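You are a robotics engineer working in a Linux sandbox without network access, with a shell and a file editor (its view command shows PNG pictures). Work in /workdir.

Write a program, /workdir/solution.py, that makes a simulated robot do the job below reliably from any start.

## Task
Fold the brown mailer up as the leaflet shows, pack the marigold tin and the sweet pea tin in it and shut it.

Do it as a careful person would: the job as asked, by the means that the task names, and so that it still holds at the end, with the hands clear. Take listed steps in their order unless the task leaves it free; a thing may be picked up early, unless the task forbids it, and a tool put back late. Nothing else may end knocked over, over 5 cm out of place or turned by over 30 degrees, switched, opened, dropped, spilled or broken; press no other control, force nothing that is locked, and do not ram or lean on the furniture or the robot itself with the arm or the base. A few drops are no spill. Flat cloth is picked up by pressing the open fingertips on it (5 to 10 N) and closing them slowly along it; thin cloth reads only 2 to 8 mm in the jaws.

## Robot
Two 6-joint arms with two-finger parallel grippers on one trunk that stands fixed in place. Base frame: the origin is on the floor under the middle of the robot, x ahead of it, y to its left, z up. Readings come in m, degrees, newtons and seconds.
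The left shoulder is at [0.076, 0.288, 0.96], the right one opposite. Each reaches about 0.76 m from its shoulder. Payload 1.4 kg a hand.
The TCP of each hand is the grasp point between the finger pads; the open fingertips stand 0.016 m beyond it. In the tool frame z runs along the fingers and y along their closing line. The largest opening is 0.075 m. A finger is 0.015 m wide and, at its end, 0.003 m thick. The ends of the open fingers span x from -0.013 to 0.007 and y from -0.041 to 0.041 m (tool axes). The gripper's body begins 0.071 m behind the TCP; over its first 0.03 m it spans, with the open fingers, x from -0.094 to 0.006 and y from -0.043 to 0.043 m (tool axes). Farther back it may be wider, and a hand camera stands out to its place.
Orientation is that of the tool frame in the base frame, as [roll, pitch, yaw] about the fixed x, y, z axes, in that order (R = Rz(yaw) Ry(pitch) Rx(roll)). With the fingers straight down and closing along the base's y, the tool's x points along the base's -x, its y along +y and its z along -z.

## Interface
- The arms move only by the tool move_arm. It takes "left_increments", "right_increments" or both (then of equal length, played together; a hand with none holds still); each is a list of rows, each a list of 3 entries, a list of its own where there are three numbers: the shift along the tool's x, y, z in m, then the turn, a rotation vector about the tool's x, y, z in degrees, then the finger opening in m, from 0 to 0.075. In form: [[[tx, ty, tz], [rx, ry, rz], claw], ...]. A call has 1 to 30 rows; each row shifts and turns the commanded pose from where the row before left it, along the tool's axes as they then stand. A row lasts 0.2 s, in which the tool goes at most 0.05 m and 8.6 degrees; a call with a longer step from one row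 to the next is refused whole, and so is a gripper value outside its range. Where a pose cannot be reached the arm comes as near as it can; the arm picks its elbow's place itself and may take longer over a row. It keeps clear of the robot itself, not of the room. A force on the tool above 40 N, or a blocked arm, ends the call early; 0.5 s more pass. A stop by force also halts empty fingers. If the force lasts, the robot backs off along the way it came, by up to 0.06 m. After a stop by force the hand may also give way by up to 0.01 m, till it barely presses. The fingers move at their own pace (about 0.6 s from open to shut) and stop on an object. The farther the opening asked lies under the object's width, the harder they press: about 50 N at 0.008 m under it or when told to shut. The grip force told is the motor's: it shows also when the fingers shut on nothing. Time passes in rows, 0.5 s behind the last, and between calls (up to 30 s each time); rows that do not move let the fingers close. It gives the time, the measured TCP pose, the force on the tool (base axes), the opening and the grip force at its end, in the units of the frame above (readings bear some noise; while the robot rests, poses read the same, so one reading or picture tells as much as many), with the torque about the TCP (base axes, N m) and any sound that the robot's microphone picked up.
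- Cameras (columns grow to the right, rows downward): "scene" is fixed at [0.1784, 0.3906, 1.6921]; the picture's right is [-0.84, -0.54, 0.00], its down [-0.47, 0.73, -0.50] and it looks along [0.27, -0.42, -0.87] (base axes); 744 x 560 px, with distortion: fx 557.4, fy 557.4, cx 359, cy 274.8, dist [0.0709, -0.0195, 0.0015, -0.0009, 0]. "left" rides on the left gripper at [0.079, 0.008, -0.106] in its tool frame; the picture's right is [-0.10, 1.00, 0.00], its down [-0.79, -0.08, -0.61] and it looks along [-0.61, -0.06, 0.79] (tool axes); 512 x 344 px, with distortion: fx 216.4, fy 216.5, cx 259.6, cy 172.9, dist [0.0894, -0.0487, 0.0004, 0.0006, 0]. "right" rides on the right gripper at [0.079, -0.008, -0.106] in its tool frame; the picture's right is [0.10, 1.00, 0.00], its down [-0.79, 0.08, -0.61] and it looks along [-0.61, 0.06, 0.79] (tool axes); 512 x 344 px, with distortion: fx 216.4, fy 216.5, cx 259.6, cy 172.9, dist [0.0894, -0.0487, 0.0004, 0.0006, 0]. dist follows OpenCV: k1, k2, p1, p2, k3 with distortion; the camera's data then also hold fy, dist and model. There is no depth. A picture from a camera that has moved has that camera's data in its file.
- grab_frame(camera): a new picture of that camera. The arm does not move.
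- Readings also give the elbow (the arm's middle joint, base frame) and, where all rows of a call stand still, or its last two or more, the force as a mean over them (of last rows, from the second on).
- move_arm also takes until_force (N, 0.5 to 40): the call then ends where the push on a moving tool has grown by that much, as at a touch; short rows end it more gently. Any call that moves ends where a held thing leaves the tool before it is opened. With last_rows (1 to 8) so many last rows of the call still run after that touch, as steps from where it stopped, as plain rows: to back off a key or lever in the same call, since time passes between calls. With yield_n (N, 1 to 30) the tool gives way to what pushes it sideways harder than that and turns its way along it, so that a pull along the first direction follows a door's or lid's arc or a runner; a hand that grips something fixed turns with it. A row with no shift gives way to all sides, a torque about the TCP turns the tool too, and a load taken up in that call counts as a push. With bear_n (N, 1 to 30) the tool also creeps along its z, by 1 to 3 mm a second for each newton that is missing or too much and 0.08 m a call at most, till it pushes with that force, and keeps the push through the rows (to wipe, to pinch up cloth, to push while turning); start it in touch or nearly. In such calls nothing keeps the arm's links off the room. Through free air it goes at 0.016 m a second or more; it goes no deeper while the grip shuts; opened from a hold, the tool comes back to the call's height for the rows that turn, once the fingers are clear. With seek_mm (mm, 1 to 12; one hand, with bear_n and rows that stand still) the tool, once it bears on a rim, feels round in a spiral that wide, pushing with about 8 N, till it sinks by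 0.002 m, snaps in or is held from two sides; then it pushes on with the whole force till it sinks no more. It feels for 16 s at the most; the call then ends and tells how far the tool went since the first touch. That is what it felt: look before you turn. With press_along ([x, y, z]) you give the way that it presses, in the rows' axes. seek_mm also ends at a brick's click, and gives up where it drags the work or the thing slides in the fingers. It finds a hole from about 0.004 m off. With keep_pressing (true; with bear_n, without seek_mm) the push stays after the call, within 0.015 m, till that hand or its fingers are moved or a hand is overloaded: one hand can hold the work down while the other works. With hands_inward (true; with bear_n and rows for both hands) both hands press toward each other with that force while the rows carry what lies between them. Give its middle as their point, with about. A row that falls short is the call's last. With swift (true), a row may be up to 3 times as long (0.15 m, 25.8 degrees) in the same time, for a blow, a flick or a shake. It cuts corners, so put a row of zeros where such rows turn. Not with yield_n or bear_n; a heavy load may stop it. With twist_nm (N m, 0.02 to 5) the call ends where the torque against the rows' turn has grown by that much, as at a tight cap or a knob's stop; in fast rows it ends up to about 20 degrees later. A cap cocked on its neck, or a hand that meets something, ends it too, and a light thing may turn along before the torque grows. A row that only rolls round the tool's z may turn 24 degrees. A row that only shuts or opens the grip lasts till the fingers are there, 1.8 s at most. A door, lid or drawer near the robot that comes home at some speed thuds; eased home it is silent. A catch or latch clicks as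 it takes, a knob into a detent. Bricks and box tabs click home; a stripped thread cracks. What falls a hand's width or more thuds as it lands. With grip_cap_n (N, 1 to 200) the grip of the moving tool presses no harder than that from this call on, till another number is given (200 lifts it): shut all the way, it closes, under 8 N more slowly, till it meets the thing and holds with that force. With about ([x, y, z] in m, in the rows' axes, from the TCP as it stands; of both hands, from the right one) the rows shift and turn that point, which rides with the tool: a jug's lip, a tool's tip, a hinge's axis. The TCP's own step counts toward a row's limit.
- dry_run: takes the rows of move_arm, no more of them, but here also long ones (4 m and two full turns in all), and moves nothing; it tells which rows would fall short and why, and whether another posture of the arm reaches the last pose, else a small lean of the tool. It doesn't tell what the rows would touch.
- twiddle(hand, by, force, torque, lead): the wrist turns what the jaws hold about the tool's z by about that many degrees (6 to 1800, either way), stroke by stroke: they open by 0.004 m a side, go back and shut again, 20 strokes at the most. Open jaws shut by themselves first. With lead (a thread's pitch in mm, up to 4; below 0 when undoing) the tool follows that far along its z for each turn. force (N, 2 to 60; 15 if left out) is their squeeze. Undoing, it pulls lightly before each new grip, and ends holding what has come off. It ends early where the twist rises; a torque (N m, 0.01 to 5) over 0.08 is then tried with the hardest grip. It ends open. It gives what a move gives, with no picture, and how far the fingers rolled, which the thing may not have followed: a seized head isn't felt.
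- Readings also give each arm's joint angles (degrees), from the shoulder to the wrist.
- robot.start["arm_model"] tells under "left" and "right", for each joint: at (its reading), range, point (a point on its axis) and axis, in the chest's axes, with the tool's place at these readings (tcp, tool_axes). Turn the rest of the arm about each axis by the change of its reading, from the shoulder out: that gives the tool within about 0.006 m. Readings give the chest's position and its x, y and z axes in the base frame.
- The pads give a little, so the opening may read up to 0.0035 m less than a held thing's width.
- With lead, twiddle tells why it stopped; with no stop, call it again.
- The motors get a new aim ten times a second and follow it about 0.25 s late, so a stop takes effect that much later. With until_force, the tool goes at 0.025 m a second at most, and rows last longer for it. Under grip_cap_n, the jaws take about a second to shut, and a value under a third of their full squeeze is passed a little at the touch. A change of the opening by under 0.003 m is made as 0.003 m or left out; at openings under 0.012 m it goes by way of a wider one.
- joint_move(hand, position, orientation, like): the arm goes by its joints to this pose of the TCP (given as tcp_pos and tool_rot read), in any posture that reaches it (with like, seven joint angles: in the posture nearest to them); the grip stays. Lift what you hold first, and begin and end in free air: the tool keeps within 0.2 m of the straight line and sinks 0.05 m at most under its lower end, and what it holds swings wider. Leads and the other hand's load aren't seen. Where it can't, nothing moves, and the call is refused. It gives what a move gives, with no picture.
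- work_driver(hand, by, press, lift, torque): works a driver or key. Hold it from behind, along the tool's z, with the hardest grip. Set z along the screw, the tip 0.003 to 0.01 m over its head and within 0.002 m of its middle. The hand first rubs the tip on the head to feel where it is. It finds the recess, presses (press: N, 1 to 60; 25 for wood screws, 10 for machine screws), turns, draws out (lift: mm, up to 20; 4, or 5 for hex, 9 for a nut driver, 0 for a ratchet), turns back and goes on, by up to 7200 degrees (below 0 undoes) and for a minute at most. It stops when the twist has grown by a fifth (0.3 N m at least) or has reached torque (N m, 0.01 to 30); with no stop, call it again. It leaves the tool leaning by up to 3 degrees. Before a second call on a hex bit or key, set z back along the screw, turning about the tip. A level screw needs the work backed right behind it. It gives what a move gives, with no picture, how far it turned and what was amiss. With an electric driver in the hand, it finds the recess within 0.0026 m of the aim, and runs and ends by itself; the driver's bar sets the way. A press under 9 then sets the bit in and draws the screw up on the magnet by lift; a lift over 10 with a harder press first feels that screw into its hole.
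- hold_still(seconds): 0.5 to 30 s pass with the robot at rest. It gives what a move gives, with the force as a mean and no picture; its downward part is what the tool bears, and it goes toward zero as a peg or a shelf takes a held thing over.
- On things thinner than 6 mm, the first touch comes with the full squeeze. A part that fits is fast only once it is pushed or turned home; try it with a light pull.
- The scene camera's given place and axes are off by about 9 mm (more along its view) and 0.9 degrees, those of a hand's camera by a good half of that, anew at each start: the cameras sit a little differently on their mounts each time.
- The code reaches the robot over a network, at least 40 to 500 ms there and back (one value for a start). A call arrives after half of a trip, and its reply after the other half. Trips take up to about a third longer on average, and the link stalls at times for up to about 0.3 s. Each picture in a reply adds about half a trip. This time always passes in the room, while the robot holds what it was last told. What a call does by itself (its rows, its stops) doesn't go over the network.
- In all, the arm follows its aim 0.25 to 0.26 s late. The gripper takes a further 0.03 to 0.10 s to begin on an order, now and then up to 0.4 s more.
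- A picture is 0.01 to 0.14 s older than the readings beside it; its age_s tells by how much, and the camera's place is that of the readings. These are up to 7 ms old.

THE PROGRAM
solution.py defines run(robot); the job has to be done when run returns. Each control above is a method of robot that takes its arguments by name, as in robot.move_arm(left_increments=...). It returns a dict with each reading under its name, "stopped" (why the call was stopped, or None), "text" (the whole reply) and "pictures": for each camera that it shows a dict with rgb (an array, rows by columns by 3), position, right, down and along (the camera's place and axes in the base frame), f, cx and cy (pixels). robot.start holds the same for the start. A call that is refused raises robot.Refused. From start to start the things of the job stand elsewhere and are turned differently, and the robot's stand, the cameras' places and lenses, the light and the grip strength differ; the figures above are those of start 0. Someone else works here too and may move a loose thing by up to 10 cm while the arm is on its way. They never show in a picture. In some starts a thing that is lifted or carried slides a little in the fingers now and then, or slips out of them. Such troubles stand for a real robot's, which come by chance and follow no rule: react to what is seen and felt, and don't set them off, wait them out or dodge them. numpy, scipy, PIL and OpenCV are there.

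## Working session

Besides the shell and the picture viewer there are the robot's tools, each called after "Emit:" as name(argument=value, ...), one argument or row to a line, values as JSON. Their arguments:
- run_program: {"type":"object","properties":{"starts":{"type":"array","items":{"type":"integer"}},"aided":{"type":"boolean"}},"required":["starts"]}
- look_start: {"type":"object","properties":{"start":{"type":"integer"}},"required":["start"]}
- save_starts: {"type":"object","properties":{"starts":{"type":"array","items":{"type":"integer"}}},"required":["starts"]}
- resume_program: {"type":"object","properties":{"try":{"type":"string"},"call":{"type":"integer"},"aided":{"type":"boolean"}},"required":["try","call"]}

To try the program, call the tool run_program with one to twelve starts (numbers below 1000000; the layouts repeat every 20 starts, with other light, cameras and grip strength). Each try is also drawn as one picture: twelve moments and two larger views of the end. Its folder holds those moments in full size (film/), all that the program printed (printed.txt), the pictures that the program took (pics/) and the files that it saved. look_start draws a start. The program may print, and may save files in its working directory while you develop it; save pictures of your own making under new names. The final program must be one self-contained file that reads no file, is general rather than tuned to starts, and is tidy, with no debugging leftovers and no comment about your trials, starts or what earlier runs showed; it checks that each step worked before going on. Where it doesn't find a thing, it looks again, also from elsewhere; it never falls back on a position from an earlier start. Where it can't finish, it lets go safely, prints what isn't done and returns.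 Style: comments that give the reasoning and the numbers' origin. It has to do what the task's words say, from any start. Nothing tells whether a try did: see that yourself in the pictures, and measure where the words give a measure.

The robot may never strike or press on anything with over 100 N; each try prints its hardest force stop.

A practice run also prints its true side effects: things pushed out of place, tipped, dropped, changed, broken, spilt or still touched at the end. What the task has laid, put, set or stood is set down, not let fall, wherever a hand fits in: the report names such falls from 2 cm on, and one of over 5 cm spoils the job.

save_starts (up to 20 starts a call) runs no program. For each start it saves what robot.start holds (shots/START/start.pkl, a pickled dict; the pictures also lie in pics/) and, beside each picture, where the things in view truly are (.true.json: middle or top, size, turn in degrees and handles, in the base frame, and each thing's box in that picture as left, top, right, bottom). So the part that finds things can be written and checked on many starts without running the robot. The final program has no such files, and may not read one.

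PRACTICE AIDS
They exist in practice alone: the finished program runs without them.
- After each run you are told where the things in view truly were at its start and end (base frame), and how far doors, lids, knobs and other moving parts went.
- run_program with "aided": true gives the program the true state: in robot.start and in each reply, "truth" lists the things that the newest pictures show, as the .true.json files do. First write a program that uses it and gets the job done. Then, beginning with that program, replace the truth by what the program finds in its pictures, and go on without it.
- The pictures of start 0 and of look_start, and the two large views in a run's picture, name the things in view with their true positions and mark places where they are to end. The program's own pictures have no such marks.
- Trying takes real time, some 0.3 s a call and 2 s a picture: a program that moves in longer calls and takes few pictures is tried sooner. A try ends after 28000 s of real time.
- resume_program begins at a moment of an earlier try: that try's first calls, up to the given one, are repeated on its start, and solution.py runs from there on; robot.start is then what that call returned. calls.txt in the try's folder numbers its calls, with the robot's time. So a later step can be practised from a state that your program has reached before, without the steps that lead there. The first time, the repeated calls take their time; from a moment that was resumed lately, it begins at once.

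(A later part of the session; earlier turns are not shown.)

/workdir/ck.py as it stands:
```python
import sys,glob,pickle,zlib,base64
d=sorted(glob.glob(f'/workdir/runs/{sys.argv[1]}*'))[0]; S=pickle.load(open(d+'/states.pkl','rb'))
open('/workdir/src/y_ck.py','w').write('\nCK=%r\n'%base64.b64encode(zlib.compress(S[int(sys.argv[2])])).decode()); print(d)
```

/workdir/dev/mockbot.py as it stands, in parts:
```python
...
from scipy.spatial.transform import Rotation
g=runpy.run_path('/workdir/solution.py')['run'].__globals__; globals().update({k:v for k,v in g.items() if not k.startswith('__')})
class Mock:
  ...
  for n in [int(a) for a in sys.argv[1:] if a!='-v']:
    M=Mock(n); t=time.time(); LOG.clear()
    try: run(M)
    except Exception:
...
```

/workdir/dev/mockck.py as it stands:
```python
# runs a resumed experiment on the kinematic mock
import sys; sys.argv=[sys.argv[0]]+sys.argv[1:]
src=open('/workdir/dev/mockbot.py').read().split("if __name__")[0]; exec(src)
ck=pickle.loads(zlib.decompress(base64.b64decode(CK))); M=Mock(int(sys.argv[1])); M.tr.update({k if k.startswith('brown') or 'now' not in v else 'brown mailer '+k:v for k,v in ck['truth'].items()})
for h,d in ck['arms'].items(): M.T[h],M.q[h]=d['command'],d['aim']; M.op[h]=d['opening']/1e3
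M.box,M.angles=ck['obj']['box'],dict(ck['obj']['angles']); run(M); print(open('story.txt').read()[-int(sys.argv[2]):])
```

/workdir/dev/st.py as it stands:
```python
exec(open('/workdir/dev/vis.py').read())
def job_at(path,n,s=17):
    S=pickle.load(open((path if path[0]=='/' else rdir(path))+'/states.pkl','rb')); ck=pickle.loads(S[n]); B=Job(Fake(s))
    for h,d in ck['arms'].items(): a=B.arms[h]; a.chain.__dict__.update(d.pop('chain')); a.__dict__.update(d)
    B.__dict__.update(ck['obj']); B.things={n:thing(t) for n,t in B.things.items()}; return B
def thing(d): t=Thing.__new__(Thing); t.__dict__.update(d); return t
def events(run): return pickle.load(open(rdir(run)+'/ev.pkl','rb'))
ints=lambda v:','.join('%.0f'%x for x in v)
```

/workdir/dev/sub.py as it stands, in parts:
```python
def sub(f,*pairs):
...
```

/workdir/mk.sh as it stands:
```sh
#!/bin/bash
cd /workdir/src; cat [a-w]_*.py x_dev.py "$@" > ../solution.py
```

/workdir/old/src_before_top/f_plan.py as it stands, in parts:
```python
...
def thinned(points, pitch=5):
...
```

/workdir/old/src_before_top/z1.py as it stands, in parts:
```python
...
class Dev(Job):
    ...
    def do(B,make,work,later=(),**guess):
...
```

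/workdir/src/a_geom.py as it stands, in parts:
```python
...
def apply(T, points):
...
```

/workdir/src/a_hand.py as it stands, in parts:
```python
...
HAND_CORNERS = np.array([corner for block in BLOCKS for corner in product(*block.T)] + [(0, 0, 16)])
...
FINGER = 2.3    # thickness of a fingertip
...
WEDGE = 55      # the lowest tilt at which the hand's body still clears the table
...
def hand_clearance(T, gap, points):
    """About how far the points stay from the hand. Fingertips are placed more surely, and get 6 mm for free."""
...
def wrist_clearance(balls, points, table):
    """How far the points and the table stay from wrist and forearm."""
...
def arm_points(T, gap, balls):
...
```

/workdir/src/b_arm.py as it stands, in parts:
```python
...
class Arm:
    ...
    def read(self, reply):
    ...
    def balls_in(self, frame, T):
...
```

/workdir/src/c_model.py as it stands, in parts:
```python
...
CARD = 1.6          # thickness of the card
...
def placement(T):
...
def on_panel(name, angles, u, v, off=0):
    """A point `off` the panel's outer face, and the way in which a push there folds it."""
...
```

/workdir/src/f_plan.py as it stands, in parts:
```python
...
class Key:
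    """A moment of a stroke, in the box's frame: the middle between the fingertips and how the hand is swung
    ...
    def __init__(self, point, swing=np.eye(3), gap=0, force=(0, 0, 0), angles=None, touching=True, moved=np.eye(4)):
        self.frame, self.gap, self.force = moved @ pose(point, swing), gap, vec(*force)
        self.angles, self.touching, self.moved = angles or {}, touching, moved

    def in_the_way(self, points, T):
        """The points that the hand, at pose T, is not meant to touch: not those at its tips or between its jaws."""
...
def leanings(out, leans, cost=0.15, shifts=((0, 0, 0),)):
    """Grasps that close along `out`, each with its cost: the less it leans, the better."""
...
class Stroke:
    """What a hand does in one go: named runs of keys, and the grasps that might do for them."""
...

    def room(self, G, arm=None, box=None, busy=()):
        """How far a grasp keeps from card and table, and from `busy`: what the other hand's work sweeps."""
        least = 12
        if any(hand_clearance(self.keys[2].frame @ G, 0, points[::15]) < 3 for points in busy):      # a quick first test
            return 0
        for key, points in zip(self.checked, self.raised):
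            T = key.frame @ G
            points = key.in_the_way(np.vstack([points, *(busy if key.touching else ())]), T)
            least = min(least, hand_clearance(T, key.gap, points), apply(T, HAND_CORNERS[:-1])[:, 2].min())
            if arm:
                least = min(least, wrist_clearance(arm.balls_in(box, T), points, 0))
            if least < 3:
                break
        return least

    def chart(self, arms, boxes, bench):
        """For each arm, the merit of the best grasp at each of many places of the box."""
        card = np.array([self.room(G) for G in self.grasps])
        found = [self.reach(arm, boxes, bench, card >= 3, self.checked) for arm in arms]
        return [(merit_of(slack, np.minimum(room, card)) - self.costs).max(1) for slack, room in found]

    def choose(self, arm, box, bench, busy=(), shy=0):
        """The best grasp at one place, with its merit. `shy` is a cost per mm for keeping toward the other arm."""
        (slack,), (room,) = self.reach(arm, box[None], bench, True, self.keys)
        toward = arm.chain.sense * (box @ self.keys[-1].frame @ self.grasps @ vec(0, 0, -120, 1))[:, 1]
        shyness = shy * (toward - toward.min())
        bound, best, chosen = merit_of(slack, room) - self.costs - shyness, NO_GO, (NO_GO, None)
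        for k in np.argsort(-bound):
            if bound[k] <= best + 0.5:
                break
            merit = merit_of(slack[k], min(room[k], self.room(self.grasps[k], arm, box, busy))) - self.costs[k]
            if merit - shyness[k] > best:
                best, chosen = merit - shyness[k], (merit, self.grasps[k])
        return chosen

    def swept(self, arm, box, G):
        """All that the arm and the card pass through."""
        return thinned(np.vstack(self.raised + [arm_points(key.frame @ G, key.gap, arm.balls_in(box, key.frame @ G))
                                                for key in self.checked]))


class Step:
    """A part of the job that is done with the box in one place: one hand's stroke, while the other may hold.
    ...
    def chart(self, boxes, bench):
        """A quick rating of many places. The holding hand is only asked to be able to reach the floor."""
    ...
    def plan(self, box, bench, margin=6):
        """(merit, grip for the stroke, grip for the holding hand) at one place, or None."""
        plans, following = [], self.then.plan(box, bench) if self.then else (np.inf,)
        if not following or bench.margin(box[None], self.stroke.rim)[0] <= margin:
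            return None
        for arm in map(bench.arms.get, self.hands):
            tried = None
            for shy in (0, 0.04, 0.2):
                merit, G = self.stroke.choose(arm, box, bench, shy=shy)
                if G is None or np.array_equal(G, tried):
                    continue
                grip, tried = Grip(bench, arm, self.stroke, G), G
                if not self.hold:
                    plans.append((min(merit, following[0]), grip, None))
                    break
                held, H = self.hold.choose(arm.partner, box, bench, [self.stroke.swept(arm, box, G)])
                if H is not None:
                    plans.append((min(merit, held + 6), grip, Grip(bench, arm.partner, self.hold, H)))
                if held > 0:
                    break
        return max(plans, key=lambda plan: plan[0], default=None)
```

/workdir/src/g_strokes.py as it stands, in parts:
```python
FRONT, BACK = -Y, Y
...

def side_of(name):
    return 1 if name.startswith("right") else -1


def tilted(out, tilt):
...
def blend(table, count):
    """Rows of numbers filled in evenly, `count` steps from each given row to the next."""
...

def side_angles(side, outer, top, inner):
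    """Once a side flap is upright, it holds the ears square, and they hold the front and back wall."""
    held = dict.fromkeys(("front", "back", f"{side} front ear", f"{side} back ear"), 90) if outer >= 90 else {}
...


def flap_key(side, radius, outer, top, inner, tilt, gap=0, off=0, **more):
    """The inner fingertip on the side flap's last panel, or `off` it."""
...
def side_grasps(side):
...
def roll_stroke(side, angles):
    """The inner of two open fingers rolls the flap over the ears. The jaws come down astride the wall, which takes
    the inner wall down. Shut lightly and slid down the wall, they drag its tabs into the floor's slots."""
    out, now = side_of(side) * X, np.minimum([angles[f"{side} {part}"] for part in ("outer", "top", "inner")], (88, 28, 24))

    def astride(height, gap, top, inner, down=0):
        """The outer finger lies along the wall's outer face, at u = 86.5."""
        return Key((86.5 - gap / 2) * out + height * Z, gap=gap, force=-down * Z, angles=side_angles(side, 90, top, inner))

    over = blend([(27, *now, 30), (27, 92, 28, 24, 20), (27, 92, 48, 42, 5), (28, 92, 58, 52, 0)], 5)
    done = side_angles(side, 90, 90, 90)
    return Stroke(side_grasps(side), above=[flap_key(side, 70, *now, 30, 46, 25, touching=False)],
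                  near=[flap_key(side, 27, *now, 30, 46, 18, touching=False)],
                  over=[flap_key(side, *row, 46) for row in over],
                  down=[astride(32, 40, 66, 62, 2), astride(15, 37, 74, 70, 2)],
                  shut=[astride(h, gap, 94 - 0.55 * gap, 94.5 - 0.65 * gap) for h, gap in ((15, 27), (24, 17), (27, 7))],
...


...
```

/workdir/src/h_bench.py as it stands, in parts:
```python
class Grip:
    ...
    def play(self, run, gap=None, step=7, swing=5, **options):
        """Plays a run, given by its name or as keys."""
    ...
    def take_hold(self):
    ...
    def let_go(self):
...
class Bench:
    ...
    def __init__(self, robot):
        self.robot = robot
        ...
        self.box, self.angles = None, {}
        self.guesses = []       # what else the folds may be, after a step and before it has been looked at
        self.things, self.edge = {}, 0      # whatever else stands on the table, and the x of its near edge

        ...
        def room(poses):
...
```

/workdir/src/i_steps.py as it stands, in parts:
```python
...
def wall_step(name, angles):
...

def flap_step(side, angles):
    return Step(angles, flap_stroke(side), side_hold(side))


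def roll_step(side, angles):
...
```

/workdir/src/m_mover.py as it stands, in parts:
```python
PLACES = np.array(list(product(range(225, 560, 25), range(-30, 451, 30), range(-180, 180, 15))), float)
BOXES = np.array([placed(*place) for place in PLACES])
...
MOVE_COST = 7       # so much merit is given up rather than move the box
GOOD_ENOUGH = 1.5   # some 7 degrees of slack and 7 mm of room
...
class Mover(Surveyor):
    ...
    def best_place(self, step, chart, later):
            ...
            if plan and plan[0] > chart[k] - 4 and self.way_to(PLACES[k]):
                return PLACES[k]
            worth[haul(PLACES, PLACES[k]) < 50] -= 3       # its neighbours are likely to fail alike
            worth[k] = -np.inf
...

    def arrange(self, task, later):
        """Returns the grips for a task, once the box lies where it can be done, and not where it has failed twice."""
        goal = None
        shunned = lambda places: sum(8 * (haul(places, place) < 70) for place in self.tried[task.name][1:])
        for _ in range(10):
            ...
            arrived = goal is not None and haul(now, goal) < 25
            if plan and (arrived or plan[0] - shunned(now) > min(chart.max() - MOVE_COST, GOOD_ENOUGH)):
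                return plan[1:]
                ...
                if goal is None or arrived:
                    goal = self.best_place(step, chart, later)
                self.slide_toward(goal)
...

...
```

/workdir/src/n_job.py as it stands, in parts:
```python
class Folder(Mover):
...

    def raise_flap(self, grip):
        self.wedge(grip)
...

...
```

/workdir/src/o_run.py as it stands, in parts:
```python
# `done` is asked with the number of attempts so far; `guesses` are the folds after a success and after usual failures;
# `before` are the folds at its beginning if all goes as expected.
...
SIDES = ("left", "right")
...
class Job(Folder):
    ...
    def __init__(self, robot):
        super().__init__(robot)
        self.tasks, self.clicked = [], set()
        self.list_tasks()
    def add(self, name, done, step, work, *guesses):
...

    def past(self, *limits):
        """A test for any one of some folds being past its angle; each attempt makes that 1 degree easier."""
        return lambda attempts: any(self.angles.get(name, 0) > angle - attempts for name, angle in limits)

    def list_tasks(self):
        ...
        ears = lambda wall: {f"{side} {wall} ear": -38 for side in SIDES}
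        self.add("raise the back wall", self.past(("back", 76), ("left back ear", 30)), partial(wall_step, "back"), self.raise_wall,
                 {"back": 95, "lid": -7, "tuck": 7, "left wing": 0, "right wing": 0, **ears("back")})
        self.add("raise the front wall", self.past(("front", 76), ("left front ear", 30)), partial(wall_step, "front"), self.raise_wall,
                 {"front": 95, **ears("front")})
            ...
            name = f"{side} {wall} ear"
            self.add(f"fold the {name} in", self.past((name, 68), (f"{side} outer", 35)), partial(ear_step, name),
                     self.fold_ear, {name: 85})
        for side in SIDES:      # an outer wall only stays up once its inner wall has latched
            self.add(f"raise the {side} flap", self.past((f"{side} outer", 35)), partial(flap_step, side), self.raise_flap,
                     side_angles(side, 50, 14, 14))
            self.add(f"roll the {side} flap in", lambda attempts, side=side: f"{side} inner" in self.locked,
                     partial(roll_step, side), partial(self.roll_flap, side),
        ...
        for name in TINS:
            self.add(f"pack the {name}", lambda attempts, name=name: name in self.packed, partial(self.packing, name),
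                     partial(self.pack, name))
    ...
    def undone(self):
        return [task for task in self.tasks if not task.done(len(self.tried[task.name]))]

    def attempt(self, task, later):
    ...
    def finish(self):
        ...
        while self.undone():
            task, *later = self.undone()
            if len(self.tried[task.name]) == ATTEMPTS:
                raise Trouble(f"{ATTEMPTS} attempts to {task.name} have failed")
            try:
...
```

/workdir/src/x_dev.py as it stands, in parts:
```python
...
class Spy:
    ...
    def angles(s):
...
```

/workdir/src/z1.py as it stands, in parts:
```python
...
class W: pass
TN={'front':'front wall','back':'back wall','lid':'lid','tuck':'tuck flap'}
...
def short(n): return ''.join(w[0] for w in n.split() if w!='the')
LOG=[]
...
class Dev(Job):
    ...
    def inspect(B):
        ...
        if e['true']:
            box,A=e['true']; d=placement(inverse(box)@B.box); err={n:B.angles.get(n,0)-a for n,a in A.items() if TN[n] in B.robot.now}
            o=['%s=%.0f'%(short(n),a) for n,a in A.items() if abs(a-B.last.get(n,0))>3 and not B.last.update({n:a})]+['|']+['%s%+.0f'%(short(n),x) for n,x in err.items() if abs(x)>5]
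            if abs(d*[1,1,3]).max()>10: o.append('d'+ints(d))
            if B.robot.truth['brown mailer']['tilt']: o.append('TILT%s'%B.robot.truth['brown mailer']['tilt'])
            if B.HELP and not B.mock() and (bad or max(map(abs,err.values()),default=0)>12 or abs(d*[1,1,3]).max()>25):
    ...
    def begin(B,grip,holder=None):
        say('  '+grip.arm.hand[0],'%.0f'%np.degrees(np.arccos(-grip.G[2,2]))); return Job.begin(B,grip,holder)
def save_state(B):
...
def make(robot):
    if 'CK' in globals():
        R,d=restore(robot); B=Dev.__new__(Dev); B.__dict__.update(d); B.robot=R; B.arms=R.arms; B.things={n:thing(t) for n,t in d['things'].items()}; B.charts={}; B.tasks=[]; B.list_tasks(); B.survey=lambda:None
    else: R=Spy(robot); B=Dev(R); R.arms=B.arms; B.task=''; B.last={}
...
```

```bash
cd /workdir; cp -r src old/src_before_square; cat dev/sub.py; cat > /tmp/e.py <<'EOF'
exec(open('/workdir/dev/sub.py').read())
sub('f_plan.py',
('''    def room(self, G, arm=None, box=None, busy=()):
        """How far a grasp keeps from card and table, and from `busy`: what the other hand's work sweeps."""
        least = 12
        if any(hand_clearance(self.keys[2].frame @ G, 0, points[::15]) < 3 for points in busy):      # a quick first test
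            return 0
        for key, points in zip(self.checked, self.raised):
            T = key.frame @ G
            points = key.in_the_way(np.vstack([points, *(busy if key.touching else ())]), T)
            least = min(least, hand_clearance(T, key.gap, points), apply(T, HAND_CORNERS[:-1])[:, 2].min())
            if arm:
                least = min(least, wrist_clearance(arm.balls_in(box, T), points, 0))
            if least < 3:
                break
        return least
''','''    def room(self, G, leeway, arm=None, box=None, busy=()):
        """How far a grasp keeps from table and card, and from `busy`: the card and the arm that the other hand moves.
        Card gives when it is grazed, so it may be allowed some leeway."""
        least, busy = 12, list(zip(busy, (leeway, 0)))
        if any(hand_clearance(self.keys[2].frame @ G, 0, points[::8]) + spare < 3 for points, spare in busy):    # a quick test
            return 0
        for key, own in zip(self.checked, self.raised):
            T = key.frame @ G
            balls, least = arm and arm.balls_in(box, T), min(least, apply(T, HAND_CORNERS[:-1])[:, 2].min())
            for points, spare in [(own, leeway)] + busy * key.touching:
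                least = min(least, hand_clearance(T, key.gap, key.in_the_way(points, T)) + spare)
                if arm:
                    least = min(least, wrist_clearance(balls, points, spare) + spare)
                if least < 3:
                    return least
        return least
'''),
('self.room(G) for G','self.room(G, bench.leeway) for G'),
('self.room(self.grasps[k], arm, box, busy))) - self.costs[k]','self.room(self.grasps[k], bench.leeway, arm, box, busy))) - self.costs[k]'),
('''        """All that the arm and the card pass through."""
        return thinned(np.vstack(self.raised + [arm_points(key.frame @ G, key.gap, arm.balls_in(box, key.frame @ G))
                                                for key in self.checked]))
''','''        """All that the card passes through, and all that the arm does."""
        hand = [arm_points(key.frame @ G, key.gap, arm.balls_in(box, key.frame @ G)) for key in self.checked]
        return thinned(np.vstack(self.raised)), thinned(np.vstack(hand))
'''),
('[self.stroke.swept(arm, box, G)])','self.stroke.swept(arm, box, G))'),
('self.angles, self.touching, self.moved = angles or {}, touching, moved','self.angles, self.touching, self.moved = angles or {}, bool(touching), moved'),
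)
sub('h_bench.py',('''        self.things, self.edge = {}, 0 ''','''        self.leeway = 0         # by how much plans may cut into their distance from the card
        self.things, self.edge = {}, 0 '''))
sub('m_mover.py',
('''                return PLACES[k]
''','''                return PLACES[k], plan[0]
'''),
('''        """Returns the grips for a task, once the box lies where it can be done, and not where it has failed twice."""
        goal = None
''','''        """Where no plan keeps well clear of the card, one that grazes it has to do."""
        for self.leeway in (0, 5):
            with suppress(NoWay):
                return self.bring_to_hand(task, later)
        self.leeway = 12
        return self.bring_to_hand(task, later)

    def bring_to_hand(self, task, later):
        """Returns the grips for a task, once the box lies where it can be done, and not where it has failed twice."""
        goal, promised = None, np.inf
'''),
('''min(chart.max() - MOVE_COST, GOOD_ENOUGH)):''','''min(chart.max() - MOVE_COST, GOOD_ENOUGH, promised - 3)):'''),
('''                    goal = self.best_place''','''                    goal, promised = self.best_place'''),
)
sub('g_strokes.py',
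('''def side_angles(''','''def square_stroke(name, angles):
    """Folding the ears tips their wall outward, and they then stand too high for a side flap to roll over them.
    So the jaws take one of them by its faces, and turn it with the wall till it stands on the floor."""
    out, now = FRONT if name == "front" else BACK, min(angles[name], 88)

    def key(angle, height=28, gap=CARD, press=0, **more):
        swing = tilted(out, 90 - angle)
        return Key(53.5 * out + swing @ (height * Z - 27 * out), swing, gap, -press * Z, {name: min(angle, 90)}, **more)

    return Stroke(leanings(X, range(-56, 57, 8), 0.1, [(-84, 0, 0), (84, 0, 0)]),
                  above=[key(now, 75, 30, touching=False)], near=[key(now, gap=30)], shut=[key(now)],
                  right=[key(angle, press=3) for angle in np.linspace(now, 95, 5)[1:]],
                  away=[key(90, height, 30, touching=height < 50) for height in (28, 75)])


def side_angles('''),
('''    the inner wall down. Shut lightly and slid down the wall, they drag its tabs into the floor's slots."""
    out, now = side_of(side) * X, np.minimum([angles[f"{side} {part}"] for part in ("outer", "top", "inner")], (88, 28, 24))
''','''    the inner wall down. Shut lightly and slid down the wall, they drag its tabs into the floor's slots.

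    A flap that has been rolled before and has sprung out again stays hooked. Then the outer finger raises the wall.
    """
    out, (outer, top, inner) = side_of(side) * X, (angles[f"{side} {part}"] for part in ("outer", "top", "inner"))
'''),
('''    over = blend([(27, *now, 30), (27, 92, 28, 24, 20), (27, 92, 48, 42, 5), (28, 92, 58, 52, 0)], 5)
    done = side_angles(side, 90, 90, 90)
    return Stroke(side_grasps(side), above=[flap_key(side, 70, *now, 30, 46, 25, touching=False)],
                  near=[flap_key(side, 27, *now, 30, 46, 18, touching=False)],
                  over=[flap_key(side, *row, 46) for row in over],
                  down=''','''    def propping(outer, tilt, gap, hook, back=0, **more):
        """The outer fingertip on the outer wall, or drawn `back` from it."""
        swing, folds = tilted(out, tilt), side_angles(side, outer, hook / 2, hook / 2)
        point, way = on_panel(f"{side} outer", folds, out[0] * 126, 0, 1.2 + (back > 0) * 6)
        return Key(point + swing @ (back * Z - (gap + FINGER) / 2 * out), swing, gap, (back == 0) * 2 * way, folds, **more)

    if top + inner < HOOKED:
        now = min(outer, 88), top, inner
        over = blend([(27, *now, 30), (27, 92, 28, 24, 20), (27, 92, 48, 42, 5), (28, 92, 58, 52, 0)], 5)
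        first = dict(above=[flap_key(side, 70, *now, 30, 46, 25, touching=False)],
                     near=[flap_key(side, 27, *now, 30, 46, 18, touching=False)], over=[flap_key(side, *row, 46) for row in over])
    else:
        now, hook = min(outer, 88), partial(max, top + inner)
        over = blend([(now, WEDGE, 75, hook(0)), (90, WEDGE, 75, hook(0)), (90, 48, 50, hook(62)), (90, 28, 42, hook(82)),
                      (90, 8, 39, hook(106))], 4)
        first = dict(above=[propping(now, WEDGE, 75, hook(0), 55, touching=False)],
                     near=[propping(now, WEDGE, 75, hook(0), 1)], over=[propping(*row) for row in over])
    done = side_angles(side, 90, 90, 90)
    return Stroke(side_grasps(side), **first,
                  down='''),
('''

def side_of(''','''HOOKED = 55     # a side flap whose two upper creases add up to more than this has been rolled over before


def side_of('''),
)
sub('i_steps.py',('''def flap_step(''','''def square_step(name, angles):
    return Step(angles, square_stroke(name, angles))


def flap_step('''))
sub('n_job.py',('''    def raise_flap(''','''    def square_wall(self, grip):
        grip.take_hold()
        grip.play("right")
        grip.let_go()

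    def raise_flap('''))
sub('o_run.py',
('is asked with the number of attempts so far','is asked with the degrees that a fold may fall short by'),
('self.tasks, self.clicked = [], set()','self.tasks, self.clicked, self.passed = [], set(), set()'),
('''    def past(self, *limits):
        """A test for any one of some folds being past its angle; each attempt makes that 1 degree easier."""
        return lambda attempts: any(self.angles.get(name, 0) > angle - attempts for name, angle in limits)
''','''    def past(self, *limits):
        """A test for any one of some folds, or of sums of folds, being past its angle."""
        return lambda ease: any(sum(self.angles.get(name, 0) for name in names) > angle - ease for *names, angle in limits)
'''),
('self.past(("back", 76), ("left back ear", 30))','self.past(("back", 83), ("left back ear", 15))'),
('self.past(("front", 76), ("left front ear", 30))','self.past(("front", 83), ("left front ear", 15))'),
('''        for side in SIDES:      # an outer wall only stays up once its inner wall has latched
            self.add(f"raise the {side} flap", self.past((f"{side} outer", 35)), partial(flap_step, side), self.raise_flap,
                     side_angles(side, 50, 14, 14))
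            self.add(f"roll the {side} flap in", lambda attempts, side=side:''','''        for wall in ("back", "front"):      # the ears pass under the side flaps' creases from 84 degrees on
            self.add(f"square the {wall} wall", self.past((wall, 86)), partial(square_step, wall), self.square_wall, {wall: 89})
        for side in SIDES:      # an outer wall only stays up once its inner wall has latched
            self.add(f"raise the {side} flap", self.past((f"{side} outer", 35), (f"{side} top", f"{side} inner", HOOKED + 8)),
                     partial(flap_step, side), self.raise_flap, side_angles(side, 48, 10, 15))
            self.add(f"roll the {side} flap in", lambda ease, side=side:'''),
('lambda attempts, name=name','lambda ease, name=name'),
('''self.past((name, 68), (f"{side} outer", 35))''','''self.past((name, 68), (f"{side} outer", 25))'''),
('''        return [task for task in self.tasks if not task.done(len(self.tried[task.name]))]
''','''        """Each attempt makes a task 1 degree easier. Folds are seen to about 2 degrees, so one that has passed gets 4 more."""
        return [task for task in self.tasks if not task.done(len(self.tried[task.name]) + 4 * (task.name in self.passed))]
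'''),
('''            task, *later = self.undone()
''','''            task, *later = self.undone()
            self.passed.update(earlier.name for earlier in self.tasks[:self.tasks.index(task)])
'''),
)
sub('z1.py',("err={n:B.angles.get(n,0)-a for n,a in A.items() if TN[n] in B.robot.now}\n","err={n:B.angles.get(n,0)-a for n,a in A.items() if TN[n] in B.robot.now}\n            for s_ in SIDES:\n                if s_+' top' in err and s_+' inner' in err: err[s_+' inner']+=err.pop(s_+' top')\n"),
("B=Dev.__new__(Dev); B.__dict__.update(d);","B=Dev.__new__(Dev); B.leeway=0; B.passed=set(); B.__dict__.update(d);"),
("'%.0f'%np.degrees(np.arccos(-grip.G[2,2])));","'%.0f'%np.degrees(np.arccos(-grip.G[2,2]))+'~%d'%B.leeway*bool(B.leeway));"))
EOF
python3 /tmp/e.py; ./mk.sh z1.py; cat dev/vis.py | cut -c1-200 | head -30
```

```text
def sub(f,*pairs):
    p='/workdir/src/'+f; s=open(p).read()
    for a,b in pairs:
        assert a in s,(f,a); s=s.replace(a,b)
    open(p,'w').write(s)
exec(open('/workdir/src/pre.py').read()); import time
TN={'front':'front wall','back':'back wall','lid':'lid','tuck':'tuck flap'}
for s_ in('left','right'): TN.update({s_+' outer':s_+' outer wall',s_+' top':s_+' wall top',s_+' inner':s_+' inner wall',s_+' wing':s_+' lid wing',s_+' front ear':s_+' front ear',s_+' back ear':s_+' b
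short=lambda n:''.join(w[0] for w in n.split())
def mkview(l,A,cast=None,doubt=None):
    p=l['pic']
    for h,a in A.items(): a.q=l['arms'][h]['q']; a.gap=l['arms'][h]['gap']; a.offset=a.chain.solve(l['arms'][h]['T'],a.q)[0]-a.q
    cam=l.get('camera'); cam=cam if cam is not None else camera_pose(p) if l['cam']=='scene' else l['arms'][l['cam']]['T']@l['arms'][l['cam']]['mount']
    return View(p,cam,doubt or((8,.8) if l['cam']=='scene' else (1,.25)),[BEAM_POINTS]+[x for h,a in A.items() for x in a.parts(h!=l['cam'])],cast)
def tstate(l):
    S=Spy.__new__(Spy); S.truth=l['truth']; S.now={n:l['truth'][n] for n in l['fresh']}
    return S.box(),{n:l['truth'][t]['now'] for n,t in TN.items() if t in l['truth']}
def tint(v):
    im=v.picture['rgb'].astype(float)*.6; im[...,0]+=100*np.maximum(v.evidence,0); im[...,2]+=100*(1-v.known); return im.astype(np.uint8)
def overlay(v,S,crop=True,size=500):
    seen,slope,miss,clear,w=S.edges(v,2); at=v.pixels(S.points[seen]); im=v.picture['rgb']; H,Wd=im.shape[:2]; x0,y0,x1,y1=0,0,Wd,H
    if crop and len(at):
        c=(at.min(0)+at.max(0))/2; h=max(np.ptp(at[:,0])/2,np.ptp(at[:,1])*.72,50)+12; x0,x1,y0,y1=[int(x) for x in(max(c[0]-h,0),min(c[0]+h,Wd),max(c[1]-h*.7,0),min(c[1]+h*.7,H))]
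    k=min(size/(x1-x0),size*.7/(y1-y0)); im=cv2.resize(im[y0:y1,x0:x1],None,fx=k,fy=k,interpolation=cv2.INTER_CUBIC); out=np.zeros((int(size*.7)+1,size+1,3),np.uint8); out[:im.shape[0],:im.shape[1]]=i
    for p,c in zip(at,clear): cv2.circle(out,tuple(np.round(((p-(x0,y0)+.5)*k-.5)*4).astype(int)),4,(0,255,0) if c>.4 else (255,0,255),-1,cv2.LINE_AA,2)
    return out
def diffs(S,box,A,lim=3): return ' '.join('%s%+.0f'%(short(n),S.angles.get(n,0)-A[n]) for n in A if abs(S.angles.get(n,0)-A[n])>lim)
```

```bash
cd /workdir; cat > /tmp/t.py <<'EOF'
exec(open('/workdir/dev/st.py').read())
def show(B,name,step):
    t=time.time(); ch=step.chart(BOXES,B); p=step.plan(B.box,B)
    print(name,'chart max %.1f n>0 %d'%(ch.max(),(ch>0).sum()),'yaws',sorted(set(PLACES[ch>0,2].astype(int).tolist())),'here',ints(placement(B.box)),p and '%.1f %s lean %.0f u %.0f'%(p[0],p[1].arm.hand,np.degrees(np.arccos(-p[1].G[2,2])),p[1].G[0,3]),'%.1fs'%(time.time()-t))
B=job_at('079_start17',429); print({short(k):round(v) for k,v in B.angles.items()})
for w in('back','front'): show(B,w,square_step(w,B.angles))
for n in (489,566):
    B=job_at('079_start17',n); print({short(k):round(v) for k,v in B.angles.items()}); show(B,'roll',roll_step('left',B.angles))
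    for w in('back','front'): show(B,w,square_step(w,B.angles))
B=job_at('079_start9',219,9)
for B.leeway in(0,5,12): show(B,'back',wall_step('back',B.angles))
for B.leeway in(0,5,12):
    try: s=wall_step('back',B.angles); print(B.best_place(s,s.chart(BOXES,B),[]))
    except NoWay as e: print(e)
EOF
python3 /tmp/t.py
```

```text
{'f': 78, 'b': 73, 'l': -9, 't': 13, 'rbe': 78, 'rfe': 80, 'ri': 10, 'rw': -1, 'lbe': 76, 'lfe': 85, 'li': 11, 'lw': 0}
back chart max 6.8 n>0 1588 yaws [-180, -165, -150, -135, -120, -105, -90, -75, -60, -45, -30, -15, 0, 15, 30, 45, 150, 165] here 373,27,-92 6.8 left lean 40 u 84 0.4s
front chart max 11.2 n>0 2234 yaws [-180, -165, -150, -135, -120, -105, -90, -75, -60, -45, -30, -15, 0, 15, 30, 45, 60, 75, 90, 105, 120, 135, 150, 165] here 373,27,-92 11.2 left lean 8 u 84 0.9s
{'f': 79, 'b': 78, 'l': -9, 't': 13, 'lo': 53, 'lt': 24, 'li': 70, 'lw': 0, 'lfe': 84, 'lbe': 79, 'ri': 8, 'rw': -1, 'rfe': 81, 'rbe': 78}
roll chart max 1.4 n>0 60 yaws [-120, -105, -90, -75, -45, 30, 45, 60] here 369,17,-92 1.4 left lean 18 u 0 1.7s
back chart max 7.0 n>0 1545 yaws [-180, -165, -150, -135, -120, -105, -90, -75, -60, -45, -30, -15, 0, 15, 30, 135, 150, 165] here 369,17,-92 7.0 left lean 48 u 84 0.3s
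front chart max 10.5 n>0 2125 yaws [-180, -165, -150, -135, -120, -105, -90, -75, -60, -45, -30, -15, 0, 15, 30, 45, 60, 75, 90, 105, 120, 135, 150, 165] here 369,17,-92 10.5 left lean 8 u 84 0.5s
{'f': 90, 'b': 84, 'l': -9, 't': 13, 'lo': 28, 'lt': 23, 'li': 76, 'lw': 0, 'lfe': 84, 'lbe': 76, 'ri': 8, 'rw': -1, 'rfe': 81, 'rbe': 78}
roll chart max 1.4 n>0 53 yaws [-120, -105, -90, -75, 30, 45, 60] here 346,117,-90 1.0 left lean 24 u 0 1.5s
back chart max 7.0 n>0 1566 yaws [-180, -165, -150, -135, -120, -105, -90, -75, -60, -45, -30, -15, 0, 15, 30, 135, 150, 165] here 346,117,-90 7.0 left lean 48 u 84 0.3s
front chart max 10.4 n>0 1698 yaws [-180, -165, -150, -135, -120, -105, -90, -75, -60, -45, -30, -15, 0, 15, 30, 45, 135, 150, 165] here 346,117,-90 10.4 left lean 16 u 84 0.4s
back chart max 3.6 n>0 83 yaws [-180, -165, -150, -15, 0, 15, 30, 165] here 327,130,-55 None 1.5s
back chart max 8.6 n>0 156 yaws [-180, -165, -150, -30, -15, 0, 15, 30, 150, 165] here 327,130,-55 None 1.4s
back chart max 12.0 n>0 193 yaws [-180, -165, -150, -30, -15, 0, 15, 30, 150, 165] here 327,130,-55 None 1.5s
there is no place for the box where the arms can work on it
(array([325.,  90.,   0.]), np.float64(7.057264470855037))
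(array([325.,  90.,   0.]), np.float64(11.780000000000001))
```

```bash
cd /workdir; python3 - <<'EOF'
s=open('dev/mockbot.py').read()
s=s.replace("    M=Mock(n); t=time.time(); LOG.clear()\n","    M=Mock(n); t=time.time(); LOG.clear(); W.states.clear(); os.makedirs(f'/tmp/mock/{n}',exist_ok=True); os.chdir(f'/tmp/mock/{n}')\n")
open('dev/mockbot.py','w').write(s)
EOF
export OMP_NUM_THREADS=1 OPENBLAS_NUM_THREADS=1; (python3 dev/mockbot.py 17 -v > /tmp/m17.txt 2>&1 & python3 dev/mockbot.py 9 -v > /tmp/m9.txt 2>&1; wait); cat /tmp/m17.txt | tr '\n' '|' ; echo; cat /tmp/m9.txt | tr '\n' '|'
```

```text
DONE 457 calls, cpu 123 again: {} help 0||survey 70 355,76,-77 edge 230 l 900,137,-4 mt 399,-254,0 spt 489,-234,0 b 442,-244,100 scene 4|70 plif ;l 0|84 prif ;r 6|98 pff ;l 6|112 ptf ;to 350,60,0 ;l 0 ;l 0|138 rbw ;l 0|153 rfw ;r 10|169 flbei ;to 375,30,-90 ;l 0 ;l 0|191 flfei ;to 425,60,-105 ;l 0 ;l 8|213 frbei ;r 0|226 frfei ;r 8|238 rlf ;l 18|251 rlfi ;l 24|271 rrf ;to 325,120,-90 ;l 0 ;r 18|292 rrfi ;to 325,-30,-75 ;l 0 ;r 24|319 flw ;to 325,90,-90 ;l 0 ;l 65|343 frw ;to 325,0,-75 ;l 0 ;r 50|366 bt ;l 60|383 pmt ;r 27 ;tin 404,-251|401 pspt ;r 27 ;tin 494,-234|418 ll ;to 375,60,135 ;l 0 ;to 375,60,135 ;l 0 ;l 10|440 sl ;l 10|DONE| mock 17 sim 1180 s, 429 calls, 28 pics, cpu 125 s|
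DONE 443 calls, cpu 121 again: {} help 0||survey 72 309,165,-95 edge 184 l 848,165,6 mt 436,-230,0 spt 362,-178,0 b 393,-206,-125 scene 4|72 plif ;l 0|86 prif ;l 0|99 pff ;to 300,120,0 ;l 0 ;l 0|126 ptf ;l 6|139 rbw ;to 300,120,0 ;l 0 ;l 10|166 rfw ;to 300,150,0 ;r 0~5|183 flbei ;to 350,120,-90 ;l 0 ;l 0|205 flfei ;to 425,90,-105 ;l 0 ;l 8|228 frbei ;r 0|241 frfei ;r 8|253 rlf ;l 18|268 rlfi ;l 24|288 rrf ;to 300,210,-75 ;l 0 ;r 18|311 rrfi ;to 350,60,-75 ;l 0 ;r 18|339 flw ;l 70|354 frw ;r 65|369 bt ;l 60|386 pmt ;r 27 ;tin 439,-226|404 pspt ;r 27 ;tin 367,-177|421 ll ;l 30|427 sl ;r 40|DONE| mock 9 sim 1149 s, 415 calls, 28 pics, cpu 122 s|
```

```bash
cd /workdir; export OMP_NUM_THREADS=1 OPENBLAS_NUM_THREADS=1; python3 ck.py 079_start17 489; cat > src/t1.py <<'EOF'
def setup(B): B.stop=lambda task:'right flap' in task.name
EOF
./mk.sh y_ck.py z1.py t1.py; python3 dev/mockck.py 17 600; ./mk.sh z1.py
```

```text
/workdir/runs/079_start17
halted 527 calls, cpu 4 again: {'rlfi': 2} help 0

489 sbw ;l 48
497 sfw ;l 24
504 rlfi ;l 18
527 rrf
halted
```

```bash
cd /workdir; cp solution.py /tmp/sol_mock.py; sed -i "s#runpy.run_path('/workdir/solution.py')#runpy.run_path(os.environ.get('SOL','/workdir/solution.py'))#" dev/mockbot.py; export OMP_NUM_THREADS=1 OPENBLAS_NUM_THREADS=1; SOL=/tmp/sol_mock.py nohup nice -n 19 python3 dev/mockbot.py 3 4 5 7 8 10 11 13 14 15 16 18 -v > /tmp/mall.txt 2>&1 &
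```

```text
(no output)
```

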